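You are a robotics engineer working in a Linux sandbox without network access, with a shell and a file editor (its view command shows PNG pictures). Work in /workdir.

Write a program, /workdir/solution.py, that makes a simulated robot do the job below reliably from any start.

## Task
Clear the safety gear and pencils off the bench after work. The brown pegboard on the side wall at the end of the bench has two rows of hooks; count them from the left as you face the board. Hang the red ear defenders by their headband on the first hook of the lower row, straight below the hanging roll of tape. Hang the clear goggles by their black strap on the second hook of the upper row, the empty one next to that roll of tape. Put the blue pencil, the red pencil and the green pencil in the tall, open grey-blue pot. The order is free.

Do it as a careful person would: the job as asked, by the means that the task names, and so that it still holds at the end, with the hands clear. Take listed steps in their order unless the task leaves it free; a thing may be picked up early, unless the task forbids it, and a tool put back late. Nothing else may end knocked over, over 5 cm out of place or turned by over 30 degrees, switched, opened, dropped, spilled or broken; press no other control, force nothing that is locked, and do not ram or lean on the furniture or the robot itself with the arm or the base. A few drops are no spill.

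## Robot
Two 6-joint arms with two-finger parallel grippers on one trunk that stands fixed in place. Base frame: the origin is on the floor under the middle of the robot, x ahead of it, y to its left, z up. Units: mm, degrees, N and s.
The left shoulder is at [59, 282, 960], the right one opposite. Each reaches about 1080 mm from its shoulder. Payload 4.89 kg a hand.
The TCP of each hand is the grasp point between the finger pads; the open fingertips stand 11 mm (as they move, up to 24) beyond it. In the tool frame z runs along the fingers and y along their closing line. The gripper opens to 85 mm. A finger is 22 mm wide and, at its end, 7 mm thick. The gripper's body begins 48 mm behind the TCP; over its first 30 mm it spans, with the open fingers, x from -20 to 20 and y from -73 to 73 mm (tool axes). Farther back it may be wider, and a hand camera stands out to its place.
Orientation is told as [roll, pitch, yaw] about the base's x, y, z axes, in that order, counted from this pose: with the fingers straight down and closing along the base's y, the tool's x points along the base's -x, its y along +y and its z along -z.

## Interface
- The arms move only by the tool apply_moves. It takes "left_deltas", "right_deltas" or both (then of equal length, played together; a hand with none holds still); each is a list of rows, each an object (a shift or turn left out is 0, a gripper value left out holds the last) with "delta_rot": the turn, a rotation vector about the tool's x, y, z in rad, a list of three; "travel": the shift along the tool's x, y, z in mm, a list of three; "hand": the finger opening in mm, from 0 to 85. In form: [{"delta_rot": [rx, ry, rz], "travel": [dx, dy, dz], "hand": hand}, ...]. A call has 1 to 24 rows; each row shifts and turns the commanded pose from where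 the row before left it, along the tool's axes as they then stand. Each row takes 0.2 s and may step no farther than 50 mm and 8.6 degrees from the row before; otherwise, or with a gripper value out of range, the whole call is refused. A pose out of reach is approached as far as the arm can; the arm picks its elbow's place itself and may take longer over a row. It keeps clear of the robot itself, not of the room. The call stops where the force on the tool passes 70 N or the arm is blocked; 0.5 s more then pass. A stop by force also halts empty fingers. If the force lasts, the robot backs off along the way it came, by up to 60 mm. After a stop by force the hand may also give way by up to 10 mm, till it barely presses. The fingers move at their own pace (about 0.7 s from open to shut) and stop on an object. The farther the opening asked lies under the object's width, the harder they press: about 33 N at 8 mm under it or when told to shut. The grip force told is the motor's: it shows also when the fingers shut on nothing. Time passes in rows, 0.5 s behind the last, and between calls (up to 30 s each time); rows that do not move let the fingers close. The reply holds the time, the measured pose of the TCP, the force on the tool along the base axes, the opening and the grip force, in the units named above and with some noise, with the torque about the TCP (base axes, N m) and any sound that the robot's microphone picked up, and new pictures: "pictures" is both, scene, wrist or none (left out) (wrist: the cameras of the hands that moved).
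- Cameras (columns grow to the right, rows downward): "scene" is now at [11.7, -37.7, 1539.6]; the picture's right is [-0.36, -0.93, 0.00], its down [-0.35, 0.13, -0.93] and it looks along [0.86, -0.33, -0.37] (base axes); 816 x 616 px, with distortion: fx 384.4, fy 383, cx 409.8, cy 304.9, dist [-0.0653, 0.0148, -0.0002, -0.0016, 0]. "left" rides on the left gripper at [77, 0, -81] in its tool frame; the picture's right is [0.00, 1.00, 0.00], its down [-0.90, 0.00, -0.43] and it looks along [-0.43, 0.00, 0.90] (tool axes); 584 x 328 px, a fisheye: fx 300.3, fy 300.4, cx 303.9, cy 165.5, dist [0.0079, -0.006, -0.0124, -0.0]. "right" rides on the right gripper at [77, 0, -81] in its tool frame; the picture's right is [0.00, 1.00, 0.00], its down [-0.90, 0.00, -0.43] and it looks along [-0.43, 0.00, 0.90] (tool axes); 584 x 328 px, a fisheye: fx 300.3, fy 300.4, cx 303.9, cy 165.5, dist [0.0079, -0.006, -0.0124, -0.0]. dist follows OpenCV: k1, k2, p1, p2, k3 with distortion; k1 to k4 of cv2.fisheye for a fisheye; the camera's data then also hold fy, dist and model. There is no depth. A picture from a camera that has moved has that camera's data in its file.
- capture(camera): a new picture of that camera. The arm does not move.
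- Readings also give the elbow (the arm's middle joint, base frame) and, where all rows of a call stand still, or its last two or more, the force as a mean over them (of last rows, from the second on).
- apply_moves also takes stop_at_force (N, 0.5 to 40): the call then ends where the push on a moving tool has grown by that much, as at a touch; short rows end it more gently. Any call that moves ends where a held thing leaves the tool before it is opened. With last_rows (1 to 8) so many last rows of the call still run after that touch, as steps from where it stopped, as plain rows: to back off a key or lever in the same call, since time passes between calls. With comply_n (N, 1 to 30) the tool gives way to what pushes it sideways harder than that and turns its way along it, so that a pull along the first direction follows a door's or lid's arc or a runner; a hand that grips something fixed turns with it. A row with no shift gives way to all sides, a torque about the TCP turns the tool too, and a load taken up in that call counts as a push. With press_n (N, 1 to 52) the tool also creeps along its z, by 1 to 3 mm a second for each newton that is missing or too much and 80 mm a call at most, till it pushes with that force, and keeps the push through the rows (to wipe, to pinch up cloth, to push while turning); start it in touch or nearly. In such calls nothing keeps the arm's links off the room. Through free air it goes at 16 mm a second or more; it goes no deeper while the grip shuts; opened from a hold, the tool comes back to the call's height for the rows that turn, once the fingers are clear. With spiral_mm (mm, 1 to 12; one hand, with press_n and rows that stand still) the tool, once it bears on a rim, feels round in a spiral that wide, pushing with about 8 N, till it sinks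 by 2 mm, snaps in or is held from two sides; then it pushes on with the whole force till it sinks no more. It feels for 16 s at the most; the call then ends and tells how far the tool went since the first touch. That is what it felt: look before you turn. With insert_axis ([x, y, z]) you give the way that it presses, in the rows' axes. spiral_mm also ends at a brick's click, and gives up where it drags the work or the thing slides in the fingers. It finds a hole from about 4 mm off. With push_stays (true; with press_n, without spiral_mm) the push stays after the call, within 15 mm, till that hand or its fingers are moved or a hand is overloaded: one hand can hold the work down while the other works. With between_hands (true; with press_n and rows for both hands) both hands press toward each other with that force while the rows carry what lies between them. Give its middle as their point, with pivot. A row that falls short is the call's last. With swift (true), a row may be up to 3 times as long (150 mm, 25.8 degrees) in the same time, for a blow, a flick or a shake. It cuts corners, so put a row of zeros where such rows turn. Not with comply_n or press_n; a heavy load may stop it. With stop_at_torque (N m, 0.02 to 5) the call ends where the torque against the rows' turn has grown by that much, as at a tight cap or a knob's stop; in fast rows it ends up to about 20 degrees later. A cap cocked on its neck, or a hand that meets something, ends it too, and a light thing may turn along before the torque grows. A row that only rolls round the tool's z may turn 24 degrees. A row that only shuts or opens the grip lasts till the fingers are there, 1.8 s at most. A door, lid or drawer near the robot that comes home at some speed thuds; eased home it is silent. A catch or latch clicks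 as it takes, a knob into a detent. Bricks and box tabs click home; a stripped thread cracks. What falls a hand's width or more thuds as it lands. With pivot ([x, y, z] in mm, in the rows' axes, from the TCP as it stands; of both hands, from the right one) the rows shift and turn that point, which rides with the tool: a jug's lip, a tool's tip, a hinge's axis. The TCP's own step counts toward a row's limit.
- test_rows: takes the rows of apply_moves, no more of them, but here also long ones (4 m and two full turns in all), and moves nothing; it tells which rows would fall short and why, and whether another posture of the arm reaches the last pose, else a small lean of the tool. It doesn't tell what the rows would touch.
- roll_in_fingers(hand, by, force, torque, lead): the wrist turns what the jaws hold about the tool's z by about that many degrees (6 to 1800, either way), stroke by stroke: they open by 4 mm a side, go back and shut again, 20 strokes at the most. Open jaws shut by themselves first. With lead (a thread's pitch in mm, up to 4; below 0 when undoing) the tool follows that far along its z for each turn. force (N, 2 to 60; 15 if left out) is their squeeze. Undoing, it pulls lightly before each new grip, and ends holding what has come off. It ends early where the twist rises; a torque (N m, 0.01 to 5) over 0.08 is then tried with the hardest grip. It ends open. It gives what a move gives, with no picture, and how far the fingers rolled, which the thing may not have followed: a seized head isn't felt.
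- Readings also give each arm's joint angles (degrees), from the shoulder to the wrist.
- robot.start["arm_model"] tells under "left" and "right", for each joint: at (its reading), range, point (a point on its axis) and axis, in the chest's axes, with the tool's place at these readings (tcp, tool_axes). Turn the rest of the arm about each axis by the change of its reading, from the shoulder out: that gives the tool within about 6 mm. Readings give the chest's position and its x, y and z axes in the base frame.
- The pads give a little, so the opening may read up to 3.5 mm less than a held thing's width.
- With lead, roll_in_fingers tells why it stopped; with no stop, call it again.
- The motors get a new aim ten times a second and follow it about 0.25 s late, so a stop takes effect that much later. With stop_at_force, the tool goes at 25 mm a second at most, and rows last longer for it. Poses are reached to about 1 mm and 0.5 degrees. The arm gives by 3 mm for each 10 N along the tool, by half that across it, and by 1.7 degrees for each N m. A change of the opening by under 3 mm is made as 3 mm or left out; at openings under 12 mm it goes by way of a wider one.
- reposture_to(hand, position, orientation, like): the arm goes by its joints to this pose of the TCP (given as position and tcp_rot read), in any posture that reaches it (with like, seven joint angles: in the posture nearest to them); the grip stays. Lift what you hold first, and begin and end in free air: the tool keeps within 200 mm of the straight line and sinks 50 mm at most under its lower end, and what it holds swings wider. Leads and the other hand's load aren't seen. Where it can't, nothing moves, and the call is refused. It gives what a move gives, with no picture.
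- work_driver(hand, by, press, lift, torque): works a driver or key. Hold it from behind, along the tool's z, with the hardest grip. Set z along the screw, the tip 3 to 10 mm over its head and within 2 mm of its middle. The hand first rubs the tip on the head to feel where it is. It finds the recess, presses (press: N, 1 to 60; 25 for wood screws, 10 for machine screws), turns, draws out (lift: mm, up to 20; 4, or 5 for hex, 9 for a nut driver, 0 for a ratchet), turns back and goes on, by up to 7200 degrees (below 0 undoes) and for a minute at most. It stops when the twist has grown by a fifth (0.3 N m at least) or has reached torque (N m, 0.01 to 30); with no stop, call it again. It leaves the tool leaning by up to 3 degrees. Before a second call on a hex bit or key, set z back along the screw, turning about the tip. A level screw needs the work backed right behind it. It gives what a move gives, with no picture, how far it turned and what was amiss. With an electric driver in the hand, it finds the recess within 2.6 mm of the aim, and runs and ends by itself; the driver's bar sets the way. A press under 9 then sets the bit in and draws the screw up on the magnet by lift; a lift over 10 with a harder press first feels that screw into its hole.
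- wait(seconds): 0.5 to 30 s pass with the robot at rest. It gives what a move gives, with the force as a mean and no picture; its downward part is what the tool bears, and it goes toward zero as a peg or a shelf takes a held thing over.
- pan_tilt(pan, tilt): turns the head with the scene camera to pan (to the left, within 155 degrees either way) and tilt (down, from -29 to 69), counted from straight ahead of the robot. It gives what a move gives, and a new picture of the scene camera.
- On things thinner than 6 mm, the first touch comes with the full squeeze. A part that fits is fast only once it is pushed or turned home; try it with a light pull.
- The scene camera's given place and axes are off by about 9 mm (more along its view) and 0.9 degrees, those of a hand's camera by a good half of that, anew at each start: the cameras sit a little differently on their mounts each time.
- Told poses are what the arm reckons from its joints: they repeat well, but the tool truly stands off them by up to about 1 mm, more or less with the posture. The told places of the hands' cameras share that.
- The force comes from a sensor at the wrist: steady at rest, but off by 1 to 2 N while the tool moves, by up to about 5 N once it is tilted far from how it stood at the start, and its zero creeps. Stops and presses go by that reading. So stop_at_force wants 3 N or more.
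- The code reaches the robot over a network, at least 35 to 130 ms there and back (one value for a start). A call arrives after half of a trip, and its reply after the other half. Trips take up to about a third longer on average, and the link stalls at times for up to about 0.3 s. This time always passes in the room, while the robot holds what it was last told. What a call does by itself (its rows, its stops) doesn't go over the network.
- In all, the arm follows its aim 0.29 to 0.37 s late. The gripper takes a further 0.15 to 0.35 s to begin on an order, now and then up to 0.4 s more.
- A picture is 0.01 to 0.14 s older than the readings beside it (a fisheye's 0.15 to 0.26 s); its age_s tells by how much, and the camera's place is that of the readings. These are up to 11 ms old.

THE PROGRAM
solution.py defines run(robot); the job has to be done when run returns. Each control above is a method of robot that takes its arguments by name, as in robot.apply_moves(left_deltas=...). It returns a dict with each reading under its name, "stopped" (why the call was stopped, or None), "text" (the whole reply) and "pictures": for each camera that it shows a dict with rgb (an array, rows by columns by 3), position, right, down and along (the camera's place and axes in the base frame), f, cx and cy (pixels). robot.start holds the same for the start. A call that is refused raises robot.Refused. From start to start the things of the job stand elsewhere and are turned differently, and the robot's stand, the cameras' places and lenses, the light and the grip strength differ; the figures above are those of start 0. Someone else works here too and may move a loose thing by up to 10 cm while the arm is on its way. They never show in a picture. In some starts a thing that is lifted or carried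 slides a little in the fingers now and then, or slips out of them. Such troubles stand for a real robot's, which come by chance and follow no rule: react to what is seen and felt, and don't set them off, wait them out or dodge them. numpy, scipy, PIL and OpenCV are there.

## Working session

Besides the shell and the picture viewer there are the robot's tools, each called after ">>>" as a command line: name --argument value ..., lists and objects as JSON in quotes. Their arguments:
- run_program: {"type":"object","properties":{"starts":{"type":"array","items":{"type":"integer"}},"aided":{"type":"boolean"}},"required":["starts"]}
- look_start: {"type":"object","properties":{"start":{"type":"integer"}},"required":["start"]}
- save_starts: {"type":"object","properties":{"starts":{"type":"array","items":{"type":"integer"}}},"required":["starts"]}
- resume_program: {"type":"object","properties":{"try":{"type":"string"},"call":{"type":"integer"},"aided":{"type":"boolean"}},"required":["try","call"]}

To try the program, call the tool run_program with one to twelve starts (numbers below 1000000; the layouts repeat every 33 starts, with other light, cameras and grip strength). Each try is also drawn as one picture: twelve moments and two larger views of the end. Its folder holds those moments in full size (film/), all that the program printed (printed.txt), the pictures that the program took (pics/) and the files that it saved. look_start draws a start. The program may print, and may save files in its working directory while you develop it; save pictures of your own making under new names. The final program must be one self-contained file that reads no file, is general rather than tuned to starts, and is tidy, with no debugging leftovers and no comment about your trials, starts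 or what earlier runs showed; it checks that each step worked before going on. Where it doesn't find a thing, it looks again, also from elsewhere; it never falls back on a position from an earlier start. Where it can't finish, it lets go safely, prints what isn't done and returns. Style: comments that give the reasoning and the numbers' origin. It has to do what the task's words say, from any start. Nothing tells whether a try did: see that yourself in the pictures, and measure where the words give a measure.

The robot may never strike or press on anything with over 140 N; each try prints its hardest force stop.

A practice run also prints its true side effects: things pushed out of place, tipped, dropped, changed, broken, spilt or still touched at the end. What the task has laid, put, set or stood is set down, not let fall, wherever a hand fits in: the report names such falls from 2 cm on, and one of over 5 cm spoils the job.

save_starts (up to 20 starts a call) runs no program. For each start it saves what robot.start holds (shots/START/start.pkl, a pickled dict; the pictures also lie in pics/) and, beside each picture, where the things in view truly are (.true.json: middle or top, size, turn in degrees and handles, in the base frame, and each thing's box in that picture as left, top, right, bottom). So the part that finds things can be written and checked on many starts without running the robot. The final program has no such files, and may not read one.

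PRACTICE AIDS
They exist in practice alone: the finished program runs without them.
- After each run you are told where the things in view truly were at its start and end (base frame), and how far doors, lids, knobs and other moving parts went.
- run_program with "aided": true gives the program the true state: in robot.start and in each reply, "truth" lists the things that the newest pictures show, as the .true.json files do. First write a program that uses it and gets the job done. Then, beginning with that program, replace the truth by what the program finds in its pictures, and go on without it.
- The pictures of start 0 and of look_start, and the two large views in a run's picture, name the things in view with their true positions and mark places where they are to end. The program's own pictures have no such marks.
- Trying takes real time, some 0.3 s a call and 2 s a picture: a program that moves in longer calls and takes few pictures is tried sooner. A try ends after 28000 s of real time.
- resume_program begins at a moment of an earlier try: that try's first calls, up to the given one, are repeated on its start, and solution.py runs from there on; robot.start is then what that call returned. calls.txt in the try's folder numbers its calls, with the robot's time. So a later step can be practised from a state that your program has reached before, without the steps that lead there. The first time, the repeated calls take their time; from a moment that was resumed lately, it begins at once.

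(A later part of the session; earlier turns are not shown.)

```bash
cd /workdir && cat src/c_board.py src/d_things.py
```

```text
# ---------------------------------------------------------------- pegboard and hooks

def brown(view):
    red, green, blue = np.moveaxis(blur(view.rgb, 1.0) + 5, -1, 0)
    return ((red > 1.5 * blue) & (red > 1.15 * green) & (green > 1.1 * blue)).astype(np.float32)


def find_board(views):
    """The pegboard's frame: x to the right as one faces it, y into it, z up.

    It is the upright plane on which the holes that the first view shows fall on those of the
    others. Unequal baselines rule out the matches that are one hole off.
    """
    first, disc = views[0], np.ones((9, 9), np.uint8)
    inside = cv2.erode(cv2.morphologyEx(brown(first), cv2.MORPH_CLOSE, disc) * first.open, disc)
    count, labels, stats, _ = cv2.connectedComponentsWithStats(inside.astype(np.uint8))
    if count < 2 or stats[1:, 4].max() < 5000:
        raise Failed("no pegboard in view")
    pixels = np.argwhere(labels == 1 + stats[1:, 4].argmax())[::11, ::-1].astype(float)
    rays = first.rays(pixels)
    middle = unit(rays.mean(0))

    def frame(v):
        into = heading(v[1])
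        return Pose((first.pose.p + v[0] * middle), np.column_stack([np.cross(into, Z), into, Z]))

    def agreement(v, spots):
        board = frame(v)
        points = first.pose.p + rays * (v[0] * (middle @ board.R[:, 1]) / (rays @ board.R[:, 1]))[:, None]
        mine, total = sample(spots[0], pixels), 0.0
        for view, image in zip(views[1:], spots[1:]):
            at = view.project(points)
            other = sample(image, at) * view.sees(at)
            total += mine @ other / (np.linalg.norm(mine) * np.linalg.norm(other) + 1e-6)
        return total / (len(views) - 1)

    def holes(sigma):
        return [np.clip(blur(v.shade, sigma) - blur(v.shade, 3 * sigma), -0.1, 0.1) for v in views]

    rough, sharp = holes(2.0), holes(1.2)
    # The side wall is on the robot's right, at most 20 degrees off square.
    start = max(grid(np.arange(250, 800, 8), np.arange(-110, -69, 2)), key=lambda v: agreement(v, rough))
    best, score = maximise(lambda v: agreement(v, sharp), start, np.array([3, 1]))
    if score < 0.25:
        raise Failed("the pegboard's holes do not match between views")
    return frame(best)


def find_tape(views, board):
    """The middle of the roll of tape (board frame): a pale ring, 76 and 112 mm across, round brown."""
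    places = grid(np.arange(-450, 450, 4), [-25], np.arange(-350, 350, 4))
    angles = np.radians(np.arange(0, 360, 15))
    circle = np.column_stack([np.cos(angles), 0 * angles, np.sin(angles)])
    score = np.zeros(len(places))
    for view in views:
        image = blur(brown(view), 2)
        for radius, weight in ((12, 1.0), (47, -1.5), (75, 0.5)):
            at = view.project(board(places[:, None] + radius * circle))
            score += weight * np.where(view.sees(at), sample(image, at), 0.5).mean(1) / len(views)
    if score.max() < 0.5:
        raise Failed("no roll of tape on the pegboard")
    return places[score.argmax()] * [1, 0, 1]


class Hook:
    """A wire hook. Its frame is the board's, moved to where the stem would meet the board."""

    WIRE = 2.3               # its radius
    SEAT, BED = 51.0, 7.0    # where a band is to rest: out from the board, and over the root
    # Measured on pictures: the back wire's top, the root, the knee and the upturned tip's end.
    BACK, ROOT, KNEE, TIP = np.array([(0, -5, 16), (0, -5, 0), (0, -77, 2), (0, -85, 21)], float)
    PLATE = np.array([16.5, 0, 13]), np.array([0, -2, 8])    # a double hook's: half size, middle

    def __init__(self, prongs):
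        self.prongs, self.pose = prongs, None

    def wires(self):
        """Each straight piece as (start, end, whether it is the stem)."""
        return [(a + x * X, b + x * X, stem) for x in self.prongs for a, b, stem in
                ((self.ROOT, self.BACK, False), (self.ROOT, self.KNEE, True), (self.KNEE, self.TIP, False))]

    def points(self):
        return self.pose(np.vstack([np.linspace(a, b, 16) for a, b, _ in self.wires()]))

    def scores(self, views, images, board, places):
        """How well the hook fits at each place (board frame). The steel mirrors the room: upright
        parts are bluer than the board, while the stem mirrors the board and is browner still."""
        terms = []
        for view, (blue, tint) in zip(views, images):
            for a, b, stem in self.wires():
                at = view.project(board(places[:, None] + np.linspace(a, b, 10)[1:-1]))
                range_ = np.linalg.norm(board(places[0]) - view.pose.p)
                side = normals_of(at[:, -1:] - at[:, :1]) * max(2.5, 2 * self.WIRE * view.K[0, 0] / range_)
                image = -tint if stem else blue
                ridge = sample(image, at) - (sample(image, at + side) + sample(image, at - side)) / 2
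                terms.append((np.tanh(3 * ridge) * view.sees(at)).mean(1))
            if len(self.prongs) > 1:
                half, middle = self.PLATE
                rim = np.array([(i, 0, k) for i in (-1, -0.5, 0, 0.5, 1) for k in (-1, 0, 1)
                                if 1 in (abs(i), abs(k))])
                inner, outer = (view.project(board(places[:, None] + middle + rim * (half + d))) for d in (-2, 3))
                edge = np.tanh(3 * (sample(blue, inner) - sample(blue, outer))) * view.sees(inner)
                terms += [edge.mean(1)] * 2
        return np.mean(terms, 0)

    def find(self, views, board, low, high, step):
        """Searches between two corners (board frame), keeps the best place and tells its score."""
        images = [(blur(np.log(v.rgb[..., 2] + 10), 1.0),
                   blur(np.log((v.rgb[..., 2] + 10) / (v.rgb[..., 0] + 10)), 1.0)) for v in views]
        places = grid(*(np.arange(a, b + 0.1, step) for a, b in zip(low, high)))
        start = places[self.scores(views, images, board, places).argmax()]
        best, score = maximise(lambda v: self.scores(views, images, board, v[None])[0], start, np.ones(3))
        self.pose = Pose(board(best), board.R)
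        return score



# ---------------------------------------------------------------- the things to clear away
# Each has a name, a pose and points on its surface (own frame). find() searches the bench between
# two corners, refit() corrects the pose from a close view; both keep the old pose and return False
# if the thing is not there.

def standing_at(v):
    """The pose of a thing on the bench from x, y, z and its turn about the vertical."""
    return Pose(v[:3], turn(Z, v[3]))


def ball(centre, radii):
    """Points spread over an ellipsoid."""
    return centre + radii * np.array([heading(a, e) for e in range(-80, 81, 20) for a in range(0, 360, 18)])


class Gear:
    """A thing with a stiff dark loop to hang it by.

    Its frame, as it lies: origin on the bench under the loop's apex, x out through the apex, z up.
    The loop is an arc of an ellipse whose plane dips toward the apex; the band leans by itself
    and thins toward its ends.
    """

    ARC = 105    # the dark part reaches this far to each side of the apex

    def __init__(self, name, half_span, depth, dip, lean, width, thickness, body, red, holds):
        self.name, self.pose, self.red, self.holds = name, None, red, holds
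        self.half_span, self.depth, self.thickness = half_span, depth, thickness
        self.outward, self.apex = heading(0, -dip), width / 2 * Z
        self.across = heading(0, 90 - lean)    # along the band's width
        self.upward = heading(0, -lean)        # square to the band at the apex
        angles = np.linspace(-self.ARC, self.ARC, 31)
        self.line = np.array([self.middle(a) for a in angles])
        self.normals = np.array([self.normal(a) for a in angles])
        thick = self.normals * np.maximum(thickness * (1 - 0.55 * (angles / self.ARC) ** 2), 2)[:, None]
        outline = np.array([(1, 0.8), (0, 1), (-1, 0.8), (-1, -0.8), (0, -1), (1, -0.8)]) / 2
        self.sections = (self.line[:, None] + outline[:, :1] * thick[:, None]
                         + outline[:, 1:] * width * self.across)
        self.body, self.points = body, np.vstack([self.sections.reshape(-1, 3), body])

    def middle(self, angle):
        c, s, _ = heading(angle)
        return self.apex + self.depth * (c - 1) * self.outward + self.half_span * s * Y

    def normal(self, angle):
        c, s, _ = heading(angle)
        return unit(c / (self.depth * self.outward @ self.upward) * self.upward + s / self.half_span * Y)

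    def grips(self):
        """Ways to pinch the band from above, as (tool pose in own frame, opening, cost).

        The fingers sit well to one side of the apex, which has to stay free for the hook. The
        camera is on the apex's side; the hand may lean in the pads' plane.
        """
        for side, (rank, angle), lean in itertools.product((-1, 1), enumerate(self.holds), (12, 0, 24, -12, -24)):
            to_apex = -side * np.cross(self.across, self.normal(side * angle))
            R = axes_from(-self.across, to_apex) @ turn(Y, lean)
            grip = Pose(self.middle(side * angle) - 6 * R[:, 2], R)
            lowest = min(grip(box_corners(finger_boxes(opening)))[:, 2].min() for opening in (0, 30))
            for opening in (30, 22):    # the fingertips stay 3 mm over the bench
                yield (grip.shifted(max(0, 3 - lowest) * self.across), opening,
                       0.3 * rank + (abs(lean - 6) / 25) ** 2 + (30 - opening) / 10)

    def hanging(self, hook, yaw=0.0, lift=0.0, out=Hook.SEAT):
        """Its pose with the apex lift above the hook's stem and out from the board, turned by yaw.

        Its weight comes under the apex at 8 to 14 degrees off the plane it lay in. At 5 degrees
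        it has more room to the board, and settles by only a little.
        """
        R = turn(Z, yaw) @ np.column_stack([Z, -X, -Y]) @ turn(Y, -5)
        return hook.pose * Pose([0, -out, Hook.BED + self.thickness / 2 + lift] - R @ self.apex, R)

    def contrast(self, views, shades, pose, reach):
        """How much lighter it is just outside both outlines of the loop, on average over the part
        in view: 0.3 to 0.8 at the right pose, under 0.2 elsewhere."""
        total = count = 0.0
        for view, shade in zip(views, shades):
            at = view.project(pose(self.sections))
            middle = at.mean(1)
            side = normals_of(np.gradient(middle, axis=0))
            spread = ((at - middle[:, None]) * side[:, None]).sum(2)
            low, high = spread.min(1), spread.max(1)
            inset = np.minimum(reach, (high - low) / 2)
            probes = middle + np.array([low - reach, low + inset, high + reach, high - inset])[..., None] * side
            a, b, c, d = sample(shade, probes)
            seen = view.sees(probes).all(0)
            total, count = total + (np.tanh(2 * (a - b)) + np.tanh(2 * (c - d))) @ seen / 2, count + seen.sum()
        return total / max(count, 14)

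    def fit(self, views, posed, spread, starts=None):
        """Fits the loop's outline, coarse to fine. posed(v) is the pose for the variables v, which
        are expected within spread of 0. Returns the pose and its contrast."""
        spread = np.asarray(spread, float)
        best = None
        for sigma, reach in ((2.5, 4.0), (1.3, 2.2), (0.7, 1.4)):
            shades = [blur(v.shade, sigma) for v in views]

            def score(v):
                return self.contrast(views, shades, posed(v), reach) - 0.02 * ((v / spread) ** 2).sum()

            if best is None:
                best = 0 * spread if starts is None else max(starts, key=score)
            best, _ = maximise(score, best, spread * sigma / 8)
        return posed(best), self.contrast(views, shades, posed(best), reach)

    def lying_fit(self, views, pose):
        # Turning about the loop's own middle keeps the turn and the shifts apart in the search.
        hub = Pose(-self.depth * X, np.eye(3))
        return self.fit(views, lambda v: (pose * hub).nudged(np.r_[v[:2], 0, 0, 0, v[2]]) * hub.inverse(),
                        [12, 12, 7], grid(np.arange(-9, 10, 3), np.arange(-9, 10, 3), [0]))

    def refit(self, views):
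        pose, score = self.lying_fit(views, self.pose)
        print("   refit", self.name, round(score, 2), np.round(pose.gap(self.pose), 1))
        if score > 0.24:
            self.pose = pose
        return score > 0.24

    def held_fit(self, view, held):
        """Where it now sits in the tool frame; it may have slid or turned between the pads."""
        pinch = Pose(8 * Z, np.eye(3))
        pose, score = self.fit([view], lambda v: view.tool * pinch.nudged(v) * pinch.inverse() * held,
                               [5, 2, 6, 4, 14, 8],
                               grid([0], [0], [-6, 0, 6, 12], [0], np.arange(-39, 40, 3), np.arange(-12, 13, 3)))
        print("   held", self.name, round(score, 2), np.round((view.tool.inverse() * pose).gap(held), 1))
        if score < 0.3:
            raise Failed("the loop is not seen in the hand")
        return view.tool.inverse() * pose

    def hangs_on(self, hook, view):
        """Whether the view shows the loop at rest on the hook."""
        apex = Pose(self.apex, np.eye(3))
        hung = self.hanging(hook, 6) * apex
        _, score = self.fit([view], lambda v: hung.nudged(v) * apex.inverse(), [3, 8, 10, 14, 8, 8],
                            grid([-3, 0, 3], [-6, 0, 6], [-10, 0, 10], [-14, 0, 14], [-6, 0, 6], [-5, 0, 5]))
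        print("   hangs", self.name, round(score, 2))
        return score > 0.25

    def find(self, views, bench, low, high):
        cell, margin = 4.0, 220
        xs, ys = (np.arange(a - margin, b + margin, cell) for a, b in zip(low, high))
        disc = cv2.getStructuringElement(cv2.MORPH_ELLIPSE, (25, 25))
        darks = [np.minimum(blur(cv2.morphologyEx(v.shade, cv2.MORPH_BLACKHAT, disc), 1.0), 0.6) for v in views]
        reds = [np.clip(np.log((v.rgb[..., 0] + 10) / (v.rgb[..., 1] + 10)) - 0.2, 0, 0.6) for v in views]
        layers = {}

        def layer(images, z):
            """What the views agree on in the level plane z above the bench."""
            key = id(images), round(z / 5)
            if key not in layers:
                pixels = [v.project(grid(xs, ys, [bench + 5 * key[1]])) for v in views]
                seen = np.array([v.sees(at) for v, at in zip(views, pixels)])
                total = sum(sample(image, at) * s for image, at, s in zip(images, pixels, seen))
                layers[key] = (total / np.maximum(seen.sum(0), len(views) / 2)).reshape(len(xs), len(ys))
            return layers[key]

        # Dark on the loop and not dark beside it; red on the cups. That gives about 0.5 each.
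        probes = [(darks, self.line, 1.0), (darks, self.line + 22 * self.normals, -0.35),
                  (darks, self.line - 22 * self.normals, -0.35)]
        if len(self.red):
            probes.append((reds, self.red, 1.0))
        pad, found = int(margin / cell), []
        for yaw in range(0, 360, 5):
            score = 0.0
< truncated lines 283-291 >
...    pose, score = self.lying_fit(views, standing_at([x, y, bench, yaw]))
        # The cups vouch for the headband; the strap has only its own, sharper, outline.
        there = rough > 0.68 if len(self.red) else rough > 0.3 and score > 0.4
        print("   find", self.name, round(rough, 2), round(score, 2), there)
        if there:
            self.pose = pose
        return there


def ear_defenders():
    """Sizes from pictures: a padded band on a 107 mm circle, and two cups 100 x 56 x 82 mm."""
    cups = [ball(np.array([-138, y, 42]), np.array([50, 28, 41])) for y in (-34, 34)]
    return Gear("ear defenders", half_span=53.5, depth=54, dip=12, lean=13, width=34, thickness=9,
                body=np.vstack(cups), red=grid([-160, -138, -116], [-42, 42], [58]), holds=(57, 66, 76))


def goggles():
    """Sizes from pictures: a 20 mm strap that slopes down from a frame 164 mm wide and 76 high."""
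    frame = [np.array([-82, 0, z]) - [depth, 80, 0] * heading(a)
             for a in range(-90, 91, 6) for depth in (45, 76) for z in (2, 20, 38, 57, 76)]
    return Gear("goggles", half_span=80.5, depth=60.5, dip=20, lean=0, width=21, thickness=2,
                body=np.array(frame), red=np.empty((0, 3)), holds=(52, 42, 64))


class Pot:
    """Its frame: origin at the middle of its foot."""

    RADIUS, HEIGHT, FLOOR = 50.0, 140.0, 6.0

    def __init__(self):
        self.name, self.pose = "pot", None
        self.points = np.array([self.RADIUS * heading(a) + z * Z for a in range(0, 360, 8)
                                for z in np.linspace(0, self.HEIGHT, 18)])
        self.taken = cKDTree(np.empty((0, 3)))    # points on other things, where it cannot stand

    def outline(self, view, feet):
        """Pixels on the rim (36 first), the foot's front and the two sides, with outward normals."""
        toward = (view.pose.p - feet.mean(0)) * [1, 1, 0]
        graze = np.arccos(min(1.0, self.RADIUS / np.linalg.norm(toward)))
        angle = np.r_[np.radians(np.arange(0, 360, 10)), np.linspace(-graze, graze, 12), np.repeat([graze, -graze], 9)]
        height = np.r_[[self.HEIGHT] * 36, [0] * 12, np.tile(np.linspace(10, self.HEIGHT - 10, 9), 2)]
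        out = np.outer(np.cos(angle), unit(toward)) + np.outer(np.sin(angle), np.cross(Z, unit(toward)))
        along = np.vstack([np.cross(Z, out[:48]), [Z] * 18])
        points = feet[:, None] + self.RADIUS * out + np.outer(height, Z)
        points[:, :36] -= 1.5 * out[:36]    # the middle of the 3 mm wall
        at = view.project(points)
        side = normals_of(view.project(points + along) - at)
        return at, side * np.sign(((view.project(points + out) - at) * side).sum(-1, keepdims=True))

    def scores(self, views, colours, feet, reach):
        """For each place: a pale rim all round a darker mouth, an outline, and a bluish body."""
        core = np.array([32 * heading(a) + z * Z for a in range(0, 360, 72) for z in (20, 55, 90, 125)])
        rim = edge = seen = blue = shown = 0.0
        for view, colour in zip(views, colours):
            (at, out), inside = self.outline(view, feet), view.project(feet[:, None] + core)
            on, inner, outer = (sample(colour, at + k * reach * out) for k in (0, -1.6, 1.3))
            visible, body = view.sees(at), sample(colour, inside)
            rim = rim + np.tanh(5 * (on - inner)[..., 1]) * visible
            edge = edge + np.tanh(2 * np.linalg.norm(outer - inner, axis=-1)) * visible
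            blue = blue + np.clip((body[..., 2] - body[..., 0] + 0.05) / 0.12, 0, 1) * view.sees(inside)
            seen, shown = seen + visible, shown + view.sees(inside)
        least = max(1, len(views) / 3)    # what is hardly in view must not score high
        arcs = rim[:, :36].reshape(-1, 6, 6).sum(2) / np.maximum(seen[:, :36].reshape(-1, 6, 6).sum(2), 4 * least)
        edge = edge.sum(1) / np.maximum(seen.sum(1), 44 * least)
        bluish = np.minimum(blue.sum(1) / np.maximum(shown.sum(1), 1) / 0.6, 1)
        return (np.sort(arcs, 1)[:, :5].mean(1) + edge) / 2 * bluish

    def find(self, views, bench, low, high):
        rough, sharp = ([blur(np.log(v.rgb + 10), sigma) for v in views] for sigma in (1.6, 0.9))
        feet = grid(np.arange(low[0], high[0], 4), np.arange(low[1], high[1], 4), [bench])
        feet = feet[self.taken.query(feet + 50 * Z, distance_upper_bound=30)[0] > 30]
        # The outline depends a little on where the pot stands, so it is scored patch by patch.
        patch = (feet[:, 0] // 80) * 1000 + feet[:, 1] // 80
        score = np.empty(len(feet))
        for key in np.unique(patch):
            score[patch == key] = self.scores(views, rough, feet[patch == key], 2.5)
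        best, top = maximise(lambda v: self.scores(views, sharp, np.r_[v, bench][None], 1.6)[0],
                             feet[score.argmax(), :2], np.array([2, 2]))
        print("   find pot", round(score.max(), 2), round(top, 2), best.round(1))
        there = (score.max() + top) / 2 > 0.5    # the pot gives 0.55 to 0.85
        if there:
            self.pose = standing_at([*best, bench, 0])
        return there

    def refit(self, views):
        foot = self.pose.p
        return self.find(views, foot[2], foot - 120, foot + 120)


class Pencil:
    """Its frame: origin at the blunt end of its axis, x toward the point, z up as it lies."""

    LENGTH, PAINTED, RADIUS = 175.0, 157.0, 3.6

    def __init__(self, colour):
        self.colour, self.name, self.pose = colour, colour + " pencil", None
        self.points = grid(np.linspace(0, self.LENGTH, 36), [-self.RADIUS, self.RADIUS], [1])
        self.body = np.empty((0, 3))    # no part of it is in the way of its own grips

    def grips(self):
        """Ways to pinch it near an end, as (tool pose in own frame, opening, cost).

        The pot is only 35 mm shorter than the pencil, so the nearer the end, the lower it can be
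        set down. The camera is on the free end's side. The pads must reach under the pencil's
        axis, 3.6 mm over the bench: so the hand leans only along the pencil, and not far.
        """
        for (at, yaw, cost), lean, opening in itertools.product(
                ((13, 0, 0), (148, 180, 0.8), (28, 0, 1.5)), (6, 0, 14, -8), (22, 16)):
            R = turn(Z, yaw) @ axes_from(-Z, X) @ turn(Y, lean)
            # The pads meet the pencil at their lowest corner when they lean, else at their middle.
            grip = Pose(at * X - R @ [-lean / 3, 0, tip_reach(7) - 3], R)
            yield self.on_bench(grip, 7), opening, cost + ((lean - 6) / 12) ** 2 + (22 - opening) / 8

    def on_bench(self, tool, opening):
        """The tool pose (own frame) raised or lowered till the fingers just touch the bench."""
        return tool.shifted(-(tool(box_corners(finger_boxes(opening)))[:, 2].min() + self.RADIUS) * Z)

    def rakes(self):
        """Ways to draw it sideways with the shut fingertips, as (tool pose, direction, cost).

        The fingertips come down behind it, or with less room on its top, and the hand leans the
        way it will go. Pushed at its middle the pencil keeps its direction.
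        """
        for way, yaw, lean, behind, at in itertools.product((Y, -Y), (0, 180), (15, 28, 40), (7, 3, -1), (85, 55, 115)):
            z = turn(np.cross(Z, way), lean) @ -Z
            edge = tip_reach(0) * z + 7 * turn(np.cross(Z, way), lean) @ way
            yield (self.on_bench(Pose(at * X - behind * way - edge, axes_from(z, heading(yaw))), 0), way,
                   (lean / 40) ** 2 + (7 - behind) / 4 + abs(at - 85) / 40)

    def ends(self, held):
        """The gripped end and the free end, in the tool frame."""
        return sorted(held([0 * X, self.LENGTH * X]), key=np.linalg.norm)

    def upright(self, held, end, azimuth, tilt):
        """The tool pose that puts the free end at end, with the hand pointing along the azimuth
        and the pencil's top tilted that way."""
        top, foot = self.ends(held)
        R = (axes_from(-heading(azimuth, 90 - tilt), heading(azimuth))
             @ axes_from(foot - top, np.cross(foot - top, Y)).T)
        return Pose(end - R @ foot, R)

    def paint(self, view):
        """How strongly each pixel has this pencil's colour; about 0 on the bench."""
        red, green, blue = np.moveaxis(np.log(blur(view.rgb, 0.6) + 15), -1, 0)
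        return {"red": red - green - np.abs(green - blue), "blue": blue - np.maximum(green, red),
                "green": 2 * np.minimum(green - red, green - blue)}[self.colour]

    def strip(self, views, images, pose, along, across):
        """The views' middle value on a patch of the pencil's frame; NaN where none sees it."""
        points = pose(grid(along, across, [0]))
        values = []
        for view, image in zip(views, images):
            at = view.project(points)
            values.append(np.ma.masked_array(sample(image, at), ~view.sees(at)))
        return np.ma.median(np.ma.stack(values), 0).filled(np.nan).reshape(len(along), len(across))

    def aligned(self, views, pose):
        """The pose with its axis on the streak of paint and its ends on the paint's ends; None
        unless most of the length in view is painted."""
        paints = [self.paint(v) for v in views]
        along, across = np.arange(-30, self.PAINTED + 31, 1.0), np.arange(-14, 14.1, 0.5)
        body = (along > 8) & (along < self.PAINTED - 8)
        for _ in range(3):
            patch = self.strip(views, paints, pose, along, across)
            seen = np.isfinite(patch).all(1)
            if (seen & body).sum() < 30:
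                return None
            patch = np.nan_to_num(patch)
            patch -= np.percentile(patch, 25, axis=1, keepdims=True)
            peak = patch.max(1)
            level = max(np.median(peak[seen & body]), 0.2)
            rows = seen & body & (peak > 0.5 * level)
            if rows.sum() < 25:
                return None
            weight = np.clip(patch[rows] - 0.6 * peak[rows, None], 0, None)
            slope, offset = np.polyfit(along[rows], weight @ across / weight.sum(1), 1)
            pose = pose * standing_at([0, offset, 0, np.degrees(np.arctan(slope))])
        # Slide a bar of the painted length along the axis; what is hidden counts neither way.
        painted = np.clip(patch[:, np.abs(across) < 2].mean(1) / level - 0.5, -0.5, 0.5) * seen
        slides = np.arange(-28, 29)
        fits = [painted[(along >= s) & (along < s + self.PAINTED)].sum() - 0.01 * abs(s) for s in slides]
        slide = slides[np.argmax(fits)]
        print("   aligned", self.name, round(level, 2), round(rows.sum() / (seen & body).sum(), 2), slide)
        return pose * Pose(slide * X, np.eye(3)) if rows.sum() > 0.8 * (seen & body).sum() and abs(slide) < 28 else None

    def refit(self, views):
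        pose = self.aligned(views, self.pose)
        self.pose = pose or self.pose
        return pose is not None

    def find(self, views, bench, low, high):
        """Looks for a thin, long streak of the colour: it scores about 0.3, a paint stain 0.1."""
        cell = 2.0
        xs, ys = (np.arange(a - 90, b + 90, cell) for a, b in zip(low, high))
        paints = [self.paint(v) for v in views]
        flat = np.nan_to_num(self.strip(views, paints, Pose((bench + self.RADIUS) * Z, np.eye(3)), xs, ys))
        offsets = grid(np.arange(-42, 43), np.arange(-42, 43)) * cell
        found = []
        for yaw in range(0, 180, 3):
            d, n = heading(yaw)[:2], heading(yaw + 90)[:2]
            # A streak stands out on both sides, 10 mm away; a wide patch of the colour does not.
            sides = [cv2.warpAffine(flat, np.column_stack([np.eye(2), s * 10 / cell * n[::-1]]), flat.shape[::-1])
                     for s in (-1, 1)]
            ridge = np.clip(flat - np.maximum(*sides), -0.1, 0.3)
            line = (np.abs(offsets @ d) < self.PAINTED / 2) * np.exp(-(offsets @ n / 2) ** 2)
            score = cv2.filter2D(ridge, -1, (line / line.sum()).reshape(85, 85), borderType=cv2.BORDER_CONSTANT)
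            i, j = np.unravel_index(score.argmax(), score.shape)
            found.append((score.max(), xs[i], ys[j], yaw))
        score, x, y, yaw = max(found)
        middle = standing_at([x, y, bench + self.RADIUS, yaw])
        print("   find", self.name, round(score, 2), x, y, yaw)
        pose = self.aligned(views, middle * Pose(-self.PAINTED / 2 * X, np.eye(3))) if score > 0.16 else None
        if pose is None:
            return False
        # The point is at the end where bare wood, yellower than the bench, follows the paint.
        channel = 1 if self.colour == "red" else 0    # one in which the paint's blur looks least like wood
        woods = [np.log((v.rgb[..., channel] + 15) / (v.rgb[..., 2] + 15)) for v in views]

        def wood(end):
            patch = self.strip(views, woods, end, self.PAINTED + np.arange(4, 12), [-8, -1, 0, 1, 8])
            return np.nan_to_num(patch[:, 1:4].mean() - patch[:, ::4].mean(), nan=0.04)

        self.pose = max(pose, pose * standing_at([self.PAINTED, 0, 0, 180]), key=wood)
        return True

    def held_fit(self, view, tool, held):
        """Where it now sits in the tool frame, from the other hand's view: it may have turned
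        about the pads' closing line. The two arms' poses may disagree by a few mm."""
        top, foot = self.ends(held)
        pinch = Pose(top - (top[0] / (foot - top)[0]) * (foot - top), np.eye(3))
        line = np.linspace(pinch.p, foot, 24)[4:-3]
        paint = self.paint(view)

        def turned(angle):
            return pinch * Pose(0 * Z, turn(Y, angle)) * pinch.inverse()

        def score(angle, offset):
            at = view.project((tool * turned(angle))(line))
            side = normals_of(at[-1] - at[0])
            middle, left, right = (sample(paint, at + (offset + d) * side) for d in (0, -7, 7))
            return (np.clip(middle - np.maximum(left, right), -0.1, 0.4) * view.sees(at)).mean()

        best = max(grid(np.arange(-70, 70.1, 1), np.arange(-5, 6)), key=lambda v: score(*v) - 1e-3 * abs(v[1]))
        print("   held", self.name, round(score(*best), 2), best)
        if score(*best) < 0.12:
            raise Failed("the pencil is not seen in the hand")
        return turned(best[0]) * held

    def stands_in(self, pot, view):
        """Whether the view shows its paint inside the pot's mouth: 100 square mm of it at least."""
        mouth = pot.pose(np.array([(pot.RADIUS - 7) * heading(a) + pot.HEIGHT * Z for a in range(0, 360, 15)]))
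        inside = cv2.fillConvexPoly(np.zeros_like(view.open), view.project(mouth).astype(np.int32), 1) * view.open
        pixel = np.linalg.norm(mouth.mean(0) - view.pose.p) / view.K[0, 0]
        paint = self.paint(view)
        if not inside.any():
            return False
        area = ((paint - max(np.median(paint[inside > 0]), 0) > 0.25) & (inside > 0)).sum() * pixel ** 2
        print("   in pot", self.name, round(area), round(np.median(paint[inside > 0]), 2))
        return area > 100
```

```bash
cd /workdir && sed -n 160,180p src/d_things.py; cat src/e_arm.py src/f_room.py
```

```text
        probes = [(darks, self.line, 1.0), (darks, self.line + 22 * self.normals, -0.35),
                  (darks, self.line - 22 * self.normals, -0.35)]
        if len(self.red):
            probes.append((reds, self.red, 1.0))
        pad, found = int(margin / cell), []
        for yaw in range(0, 360, 5):
            score = 0.0
            for images, points, weight in probes:
                for point in points @ turn(Z, yaw).T:
                    i, j = np.round(point[:2] / cell).astype(int) + pad
                    score = score + weight / len(points) * layer(images, point[2])[
                        i:i + len(xs) - 2 * pad, j:j + len(ys) - 2 * pad]
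            i, j = np.unravel_index(score.argmax(), score.shape)
            found.append((score.max(), xs[i + pad], ys[j + pad], yaw))
        rough, x, y, yaw = max(found)
        pose, score = self.lying_fit(views, standing_at([x, y, bench, yaw]))
        # The cups vouch for the headband; the strap has only its own, sharper, outline.
        there = rough > 0.68 if len(self.red) else rough > 0.3 and score > 0.4
        print("   find", self.name, round(rough, 2), round(score, 2), there)
        if there:
            self.pose = pose


# ---------------------------------------------------------------- arms

class Arm:
    """One arm: its kinematics in the posture it starts in (elbow up), its readings and its moves."""

    # From arm_model: upper arm, forearm, the wrist's offsets to the side and ahead, wrist to TCP.
    UPPER, FORE, SIDE, AHEAD, HAND = 425.0, 392.2, 133.5, 100.0, 242.0
    # Joint ranges with a margin. The elbow stays off its full stretch and the fifth joint off the
    # straight wrist; beyond 145 degrees the gripper would fold against the forearm.
    LIMITS = np.array([(-100, 100), (-85, 100), (14, 155), (-58, 265), (18, 145), (-170, 170)])

    def __init__(self, robot, side):
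        self.robot, self.side, self.mount = robot, side, np.zeros(6)
        self.base = np.add(robot.start["chest position"], robot.start["arm_model"][side]["point"][0])
        self.mirror = np.diag([1, -np.sign(self.base[1]), 1])    # the left arm mirrors the right
        self.read(robot.start)

    def read(self, reply):
        told = {key[len(self.side) + 1:]: value for key, value in reply.items() if key.startswith(self.side)}
        self.pose = Pose(told["position"],
                         Rotation.from_euler("xyz", told["tcp_rot"], degrees=True).as_matrix() @ DOWN)
        self.joints, self.opening = np.delete(told["joint angles"], 2), told["grip_width"]

    def forward(self, q):
        """The tool's pose, and the places of the elbow, the three wrist joints and the TCP."""
        wrist = turn(Y, q[1] + q[2] - q[3])
        R = wrist @ turn(X, 90 - q[4]) @ DOWN @ turn(Z, q[5])
        links = [self.UPPER * turn(Y, q[1]) @ Z, self.FORE * turn(Y, q[1] + q[2]) @ Z, self.SIDE * Y,
                 self.AHEAD * wrist @ X, self.HAND * R @ Z]
        frame = self.mirror @ turn(Z, q[0])
        chain = self.base + np.cumsum(links, 0) @ frame.T
        return Pose(chain[-1], frame @ R @ self.mirror), chain

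    def solve(self, pose):
        """The joint angles for a tool pose; None where it is out of reach."""
        R = self.mirror @ pose.R @ self.mirror
        wrist = self.mirror @ (pose.p - self.base) - self.HAND * R[:, 2]
        if np.hypot(*wrist[:2]) < 2 * self.SIDE:
            return None
        swing = np.arctan2(wrist[1], wrist[0]) - np.arcsin(self.SIDE / np.hypot(*wrist[:2]))
        back = turn(Z, -np.degrees(swing))
        R, wrist = back @ R, back @ wrist
        pitch = np.arctan2(-R[0, 2], -R[2, 2])
        ahead = heading(0, -np.degrees(pitch))
        out, _, up = wrist - self.AHEAD * ahead
        elbow = np.arccos(np.clip((out ** 2 + up ** 2 - self.UPPER ** 2 - self.FORE ** 2)
                                  / (2 * self.UPPER * self.FORE), -1, 1))
        shoulder = np.arctan2(out, up) - np.arctan2(self.FORE * np.sin(elbow),
                                                    self.UPPER + self.FORE * np.cos(elbow))
        q = np.degrees([swing, shoulder, elbow, shoulder + elbow - pitch, np.arccos(np.clip(R[1, 2], -1, 1)),
                        np.arctan2(ahead @ R[:, 1], -ahead @ R[:, 0])])
        q[3] = (q[3] + 75) % 360 - 75
        return q if (np.clip(q, *self.LIMITS.T) == q).all() else None

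    def balls(self, q):
        """Centres and radii of balls that cover the links up to the wrist; sizes from pictures."""
        elbow, first, second, third, _ = self.forward(q)[1]
        centres = np.vstack([np.linspace(self.base, elbow, 8), np.linspace(elbow, first, 9)[1:-1],
                             np.linspace(first, second, 4), np.linspace(second, third, 3)[1:]])
        return centres, np.repeat([75.0, 55.0, 66.0], [8, 7, 6])

    def strain(self, poses):
        """For a short straight move through these poses: 0 well inside the joints' limits, 1 at a
        limit, infinite beyond one. The spare 15 degrees leave room for later corrections."""
        joints = [self.solve(pose) for pose in poses]
        if any(q is None for q in joints) or np.ptp(joints, axis=0).max() > 120:
            return np.inf
        spare = np.minimum(joints - self.LIMITS[:, 0], self.LIMITS[:, 1] - joints).min()
        return max(0.0, 1 - spare / 15) ** 2

    def play(self, rows, **options):
        reply = self.robot.apply_moves(**{self.side + "_deltas": rows}, **options)
        self.read(reply)
        return reply

    def follow(self, poses, step=35.0, touch=None):
        """Goes through the poses in straight lines, step mm a row. With touch (N) it ends at a
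        push that hard and returns True; any other stop is a failure."""
        dense = [self.pose]
        for pose in poses:
            start, (distance, angle) = dense[-1], dense[-1].gap(pose)
            count = int(max(distance / step, angle / min(7.0, step / 3))) + 1
            dense += [start.toward(pose, (i + 1) / count) for i in range(count)]
        for first in range(1, len(dense), 22):
            part = [self.pose] + dense[first:first + 22]
            rows = [dict(travel=(a.R.T @ (b.p - a.p)).tolist(),
                         delta_rot=Rotation.from_matrix(a.R.T @ b.R).as_rotvec().tolist())
                    for a, b in zip(part, part[1:])]
            # Two still rows let the arm, which runs 0.35 s late, arrive before it is read.
            stopped = self.play(rows + [{}, {}], **({"stop_at_force": touch} if touch else {}))["stopped"]
            if stopped:
                print("   stopped:", stopped)
                if touch and "force" in stopped:
                    return True
                raise Failed(f"the {self.side} arm was stopped: {stopped}")
            if np.any(np.greater(self.pose.gap(part[-1]), (8, 3))):
                raise Failed(f"the {self.side} arm fell short")
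        return False

    def grip(self, opening):
        self.play([dict(hand=float(opening)), {}, {}])

    def look(self):
        """A picture with the arm at rest; it is up to 0.26 s older than the readings."""
        picture = self.play([{}], pictures="wrist")["pictures"][self.side]
        return View(picture, self.mount, self.pose, self.opening)


# ---------------------------------------------------------------- keeping clear

class Room:
    """What an arm has to keep clear of: bench, pegboard, what stands about, and the other arm."""

    BOARD_ZONE = 100.0    # hooks and what hangs on them stand out from the board by up to this much
    CLEAR = 25.0          # the gap kept in free travel; the arm cuts corners and the map is rough

    def __init__(self, arms, things):
        self.arms, self.things = arms, things
        self.bench, self.front = 0.0, 0.0    # the height of the bench's top, the x of its front edge
        self.board, self.fixed = None, np.empty((0, 3))

    def other(self, arm):
        return self.arms[arm is self.arms[0]]

    def obstacles(self, arm, but=None, alone=False):
        """A tree of the points on all that stands about, but for one thing; and on the other arm,
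        unless that will have made way."""
        parts = [self.fixed] + [t.pose(t.points) for t in self.things if t is not but and t.pose is not None]
        if not alone:
            other = self.other(arm)
            parts += [ball(*b) for b in zip(*other.balls(other.joints))]
            parts += [other.pose(ball(-back * Z, [100, 75, 50])) for back in (20, 90, 160)]
        return cKDTree(np.vstack(parts))

    def gap(self, tree, arm, pose, opening, load=None):
        """The least distance, up to 40 mm, from hand, links and load (points in the tool frame)
        to the obstacles; minus infinity where the pose is out of reach."""
        q = arm.solve(pose)
        if q is None:
            return -np.inf
        centres, radii = arm.balls(q)
        gaps = [hand_gap(tree.data[tree.query_ball_point(pose(-110 * Z), 200)], pose, opening),
                (tree.query(centres, distance_upper_bound=120)[0] - radii).min()]
        if load is not None:
            points = pose(load)
            gaps += [tree.query(points, distance_upper_bound=40)[0].min(),
                     (cKDTree(points).query(centres)[0] - radii).min()]
        return min(gaps)

    def free_gap(self, tree, arm, pose, load):
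        """Like gap, with the bench's top and the zone before the pegboard counted too."""
        points = pose(np.vstack([box_corners(hand_boxes(arm.opening))] + ([] if load is None else [load])))
        gaps = [self.gap(tree, arm, pose, arm.opening, load), points[:, 2].min() - self.bench]
        if self.board is not None:
            gaps.append(-self.board.inverse()(points)[:, 1].max() - self.BOARD_ZONE)
        return min(gaps)

    def way(self, arm, goal, carried=None, held=None):
        """Tool poses along a clear way to the goal. It is straight in the joints, so that it stays
        within their ranges; where that is not clear it rises at its ends or bends in the middle."""
        tree, load = self.obstacles(arm, carried), None if carried is None else held(carried.points)
        end, end_gap = arm.solve(goal), self.free_gap(tree, arm, goal, load)
        if end is None or end_gap < 0:
            raise Failed(f"the {arm.side} arm has no room at its goal")
        start = np.clip(arm.joints, *(arm.LIMITS + [0.5, -0.5]).T)
        here = arm.forward(start)[0]
        need = min(self.CLEAR, self.free_gap(tree, arm, here, load) - 3, end_gap - 3)
        middle = arm.forward((start + end) / 2)[0]
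        bends = grid([0, -130], [0, -130, 130], [0, 130, 260])
        for rise, bend, sink in sorted(itertools.product((0, 70, 160), bends, (0, 70, 160)),
                                       key=lambda v: v[0] + np.linalg.norm(v[1]) + v[2]):
            vias = [pose.shifted(by) for pose, by in ((here, rise * Z), (middle, bend), (goal, sink * Z)) if by.any()]
            joints = [start] + [arm.solve(via) for via in vias] + [end]
            if any(q is None for q in joints):
                continue
            # A step of 3 degrees moves the hand by 45 mm at the most, less than its own thickness.
            poses = [arm.forward(q)[0] for a, b in zip(joints, joints[1:])
                     for q in np.linspace(a, b, int(np.abs(b - a).max() / 3) + 2)[1:]]
            if all(self.free_gap(tree, arm, pose, load) >= need for pose in poses[:-1]):
                return poses[:-1] + [goal]
        raise Failed(f"the {arm.side} arm has no clear way")

    def travel(self, arm, goal, carried=None, held=None):
        arm.follow(self.way(arm, goal, carried, held), 45 if carried is None else 30)
```

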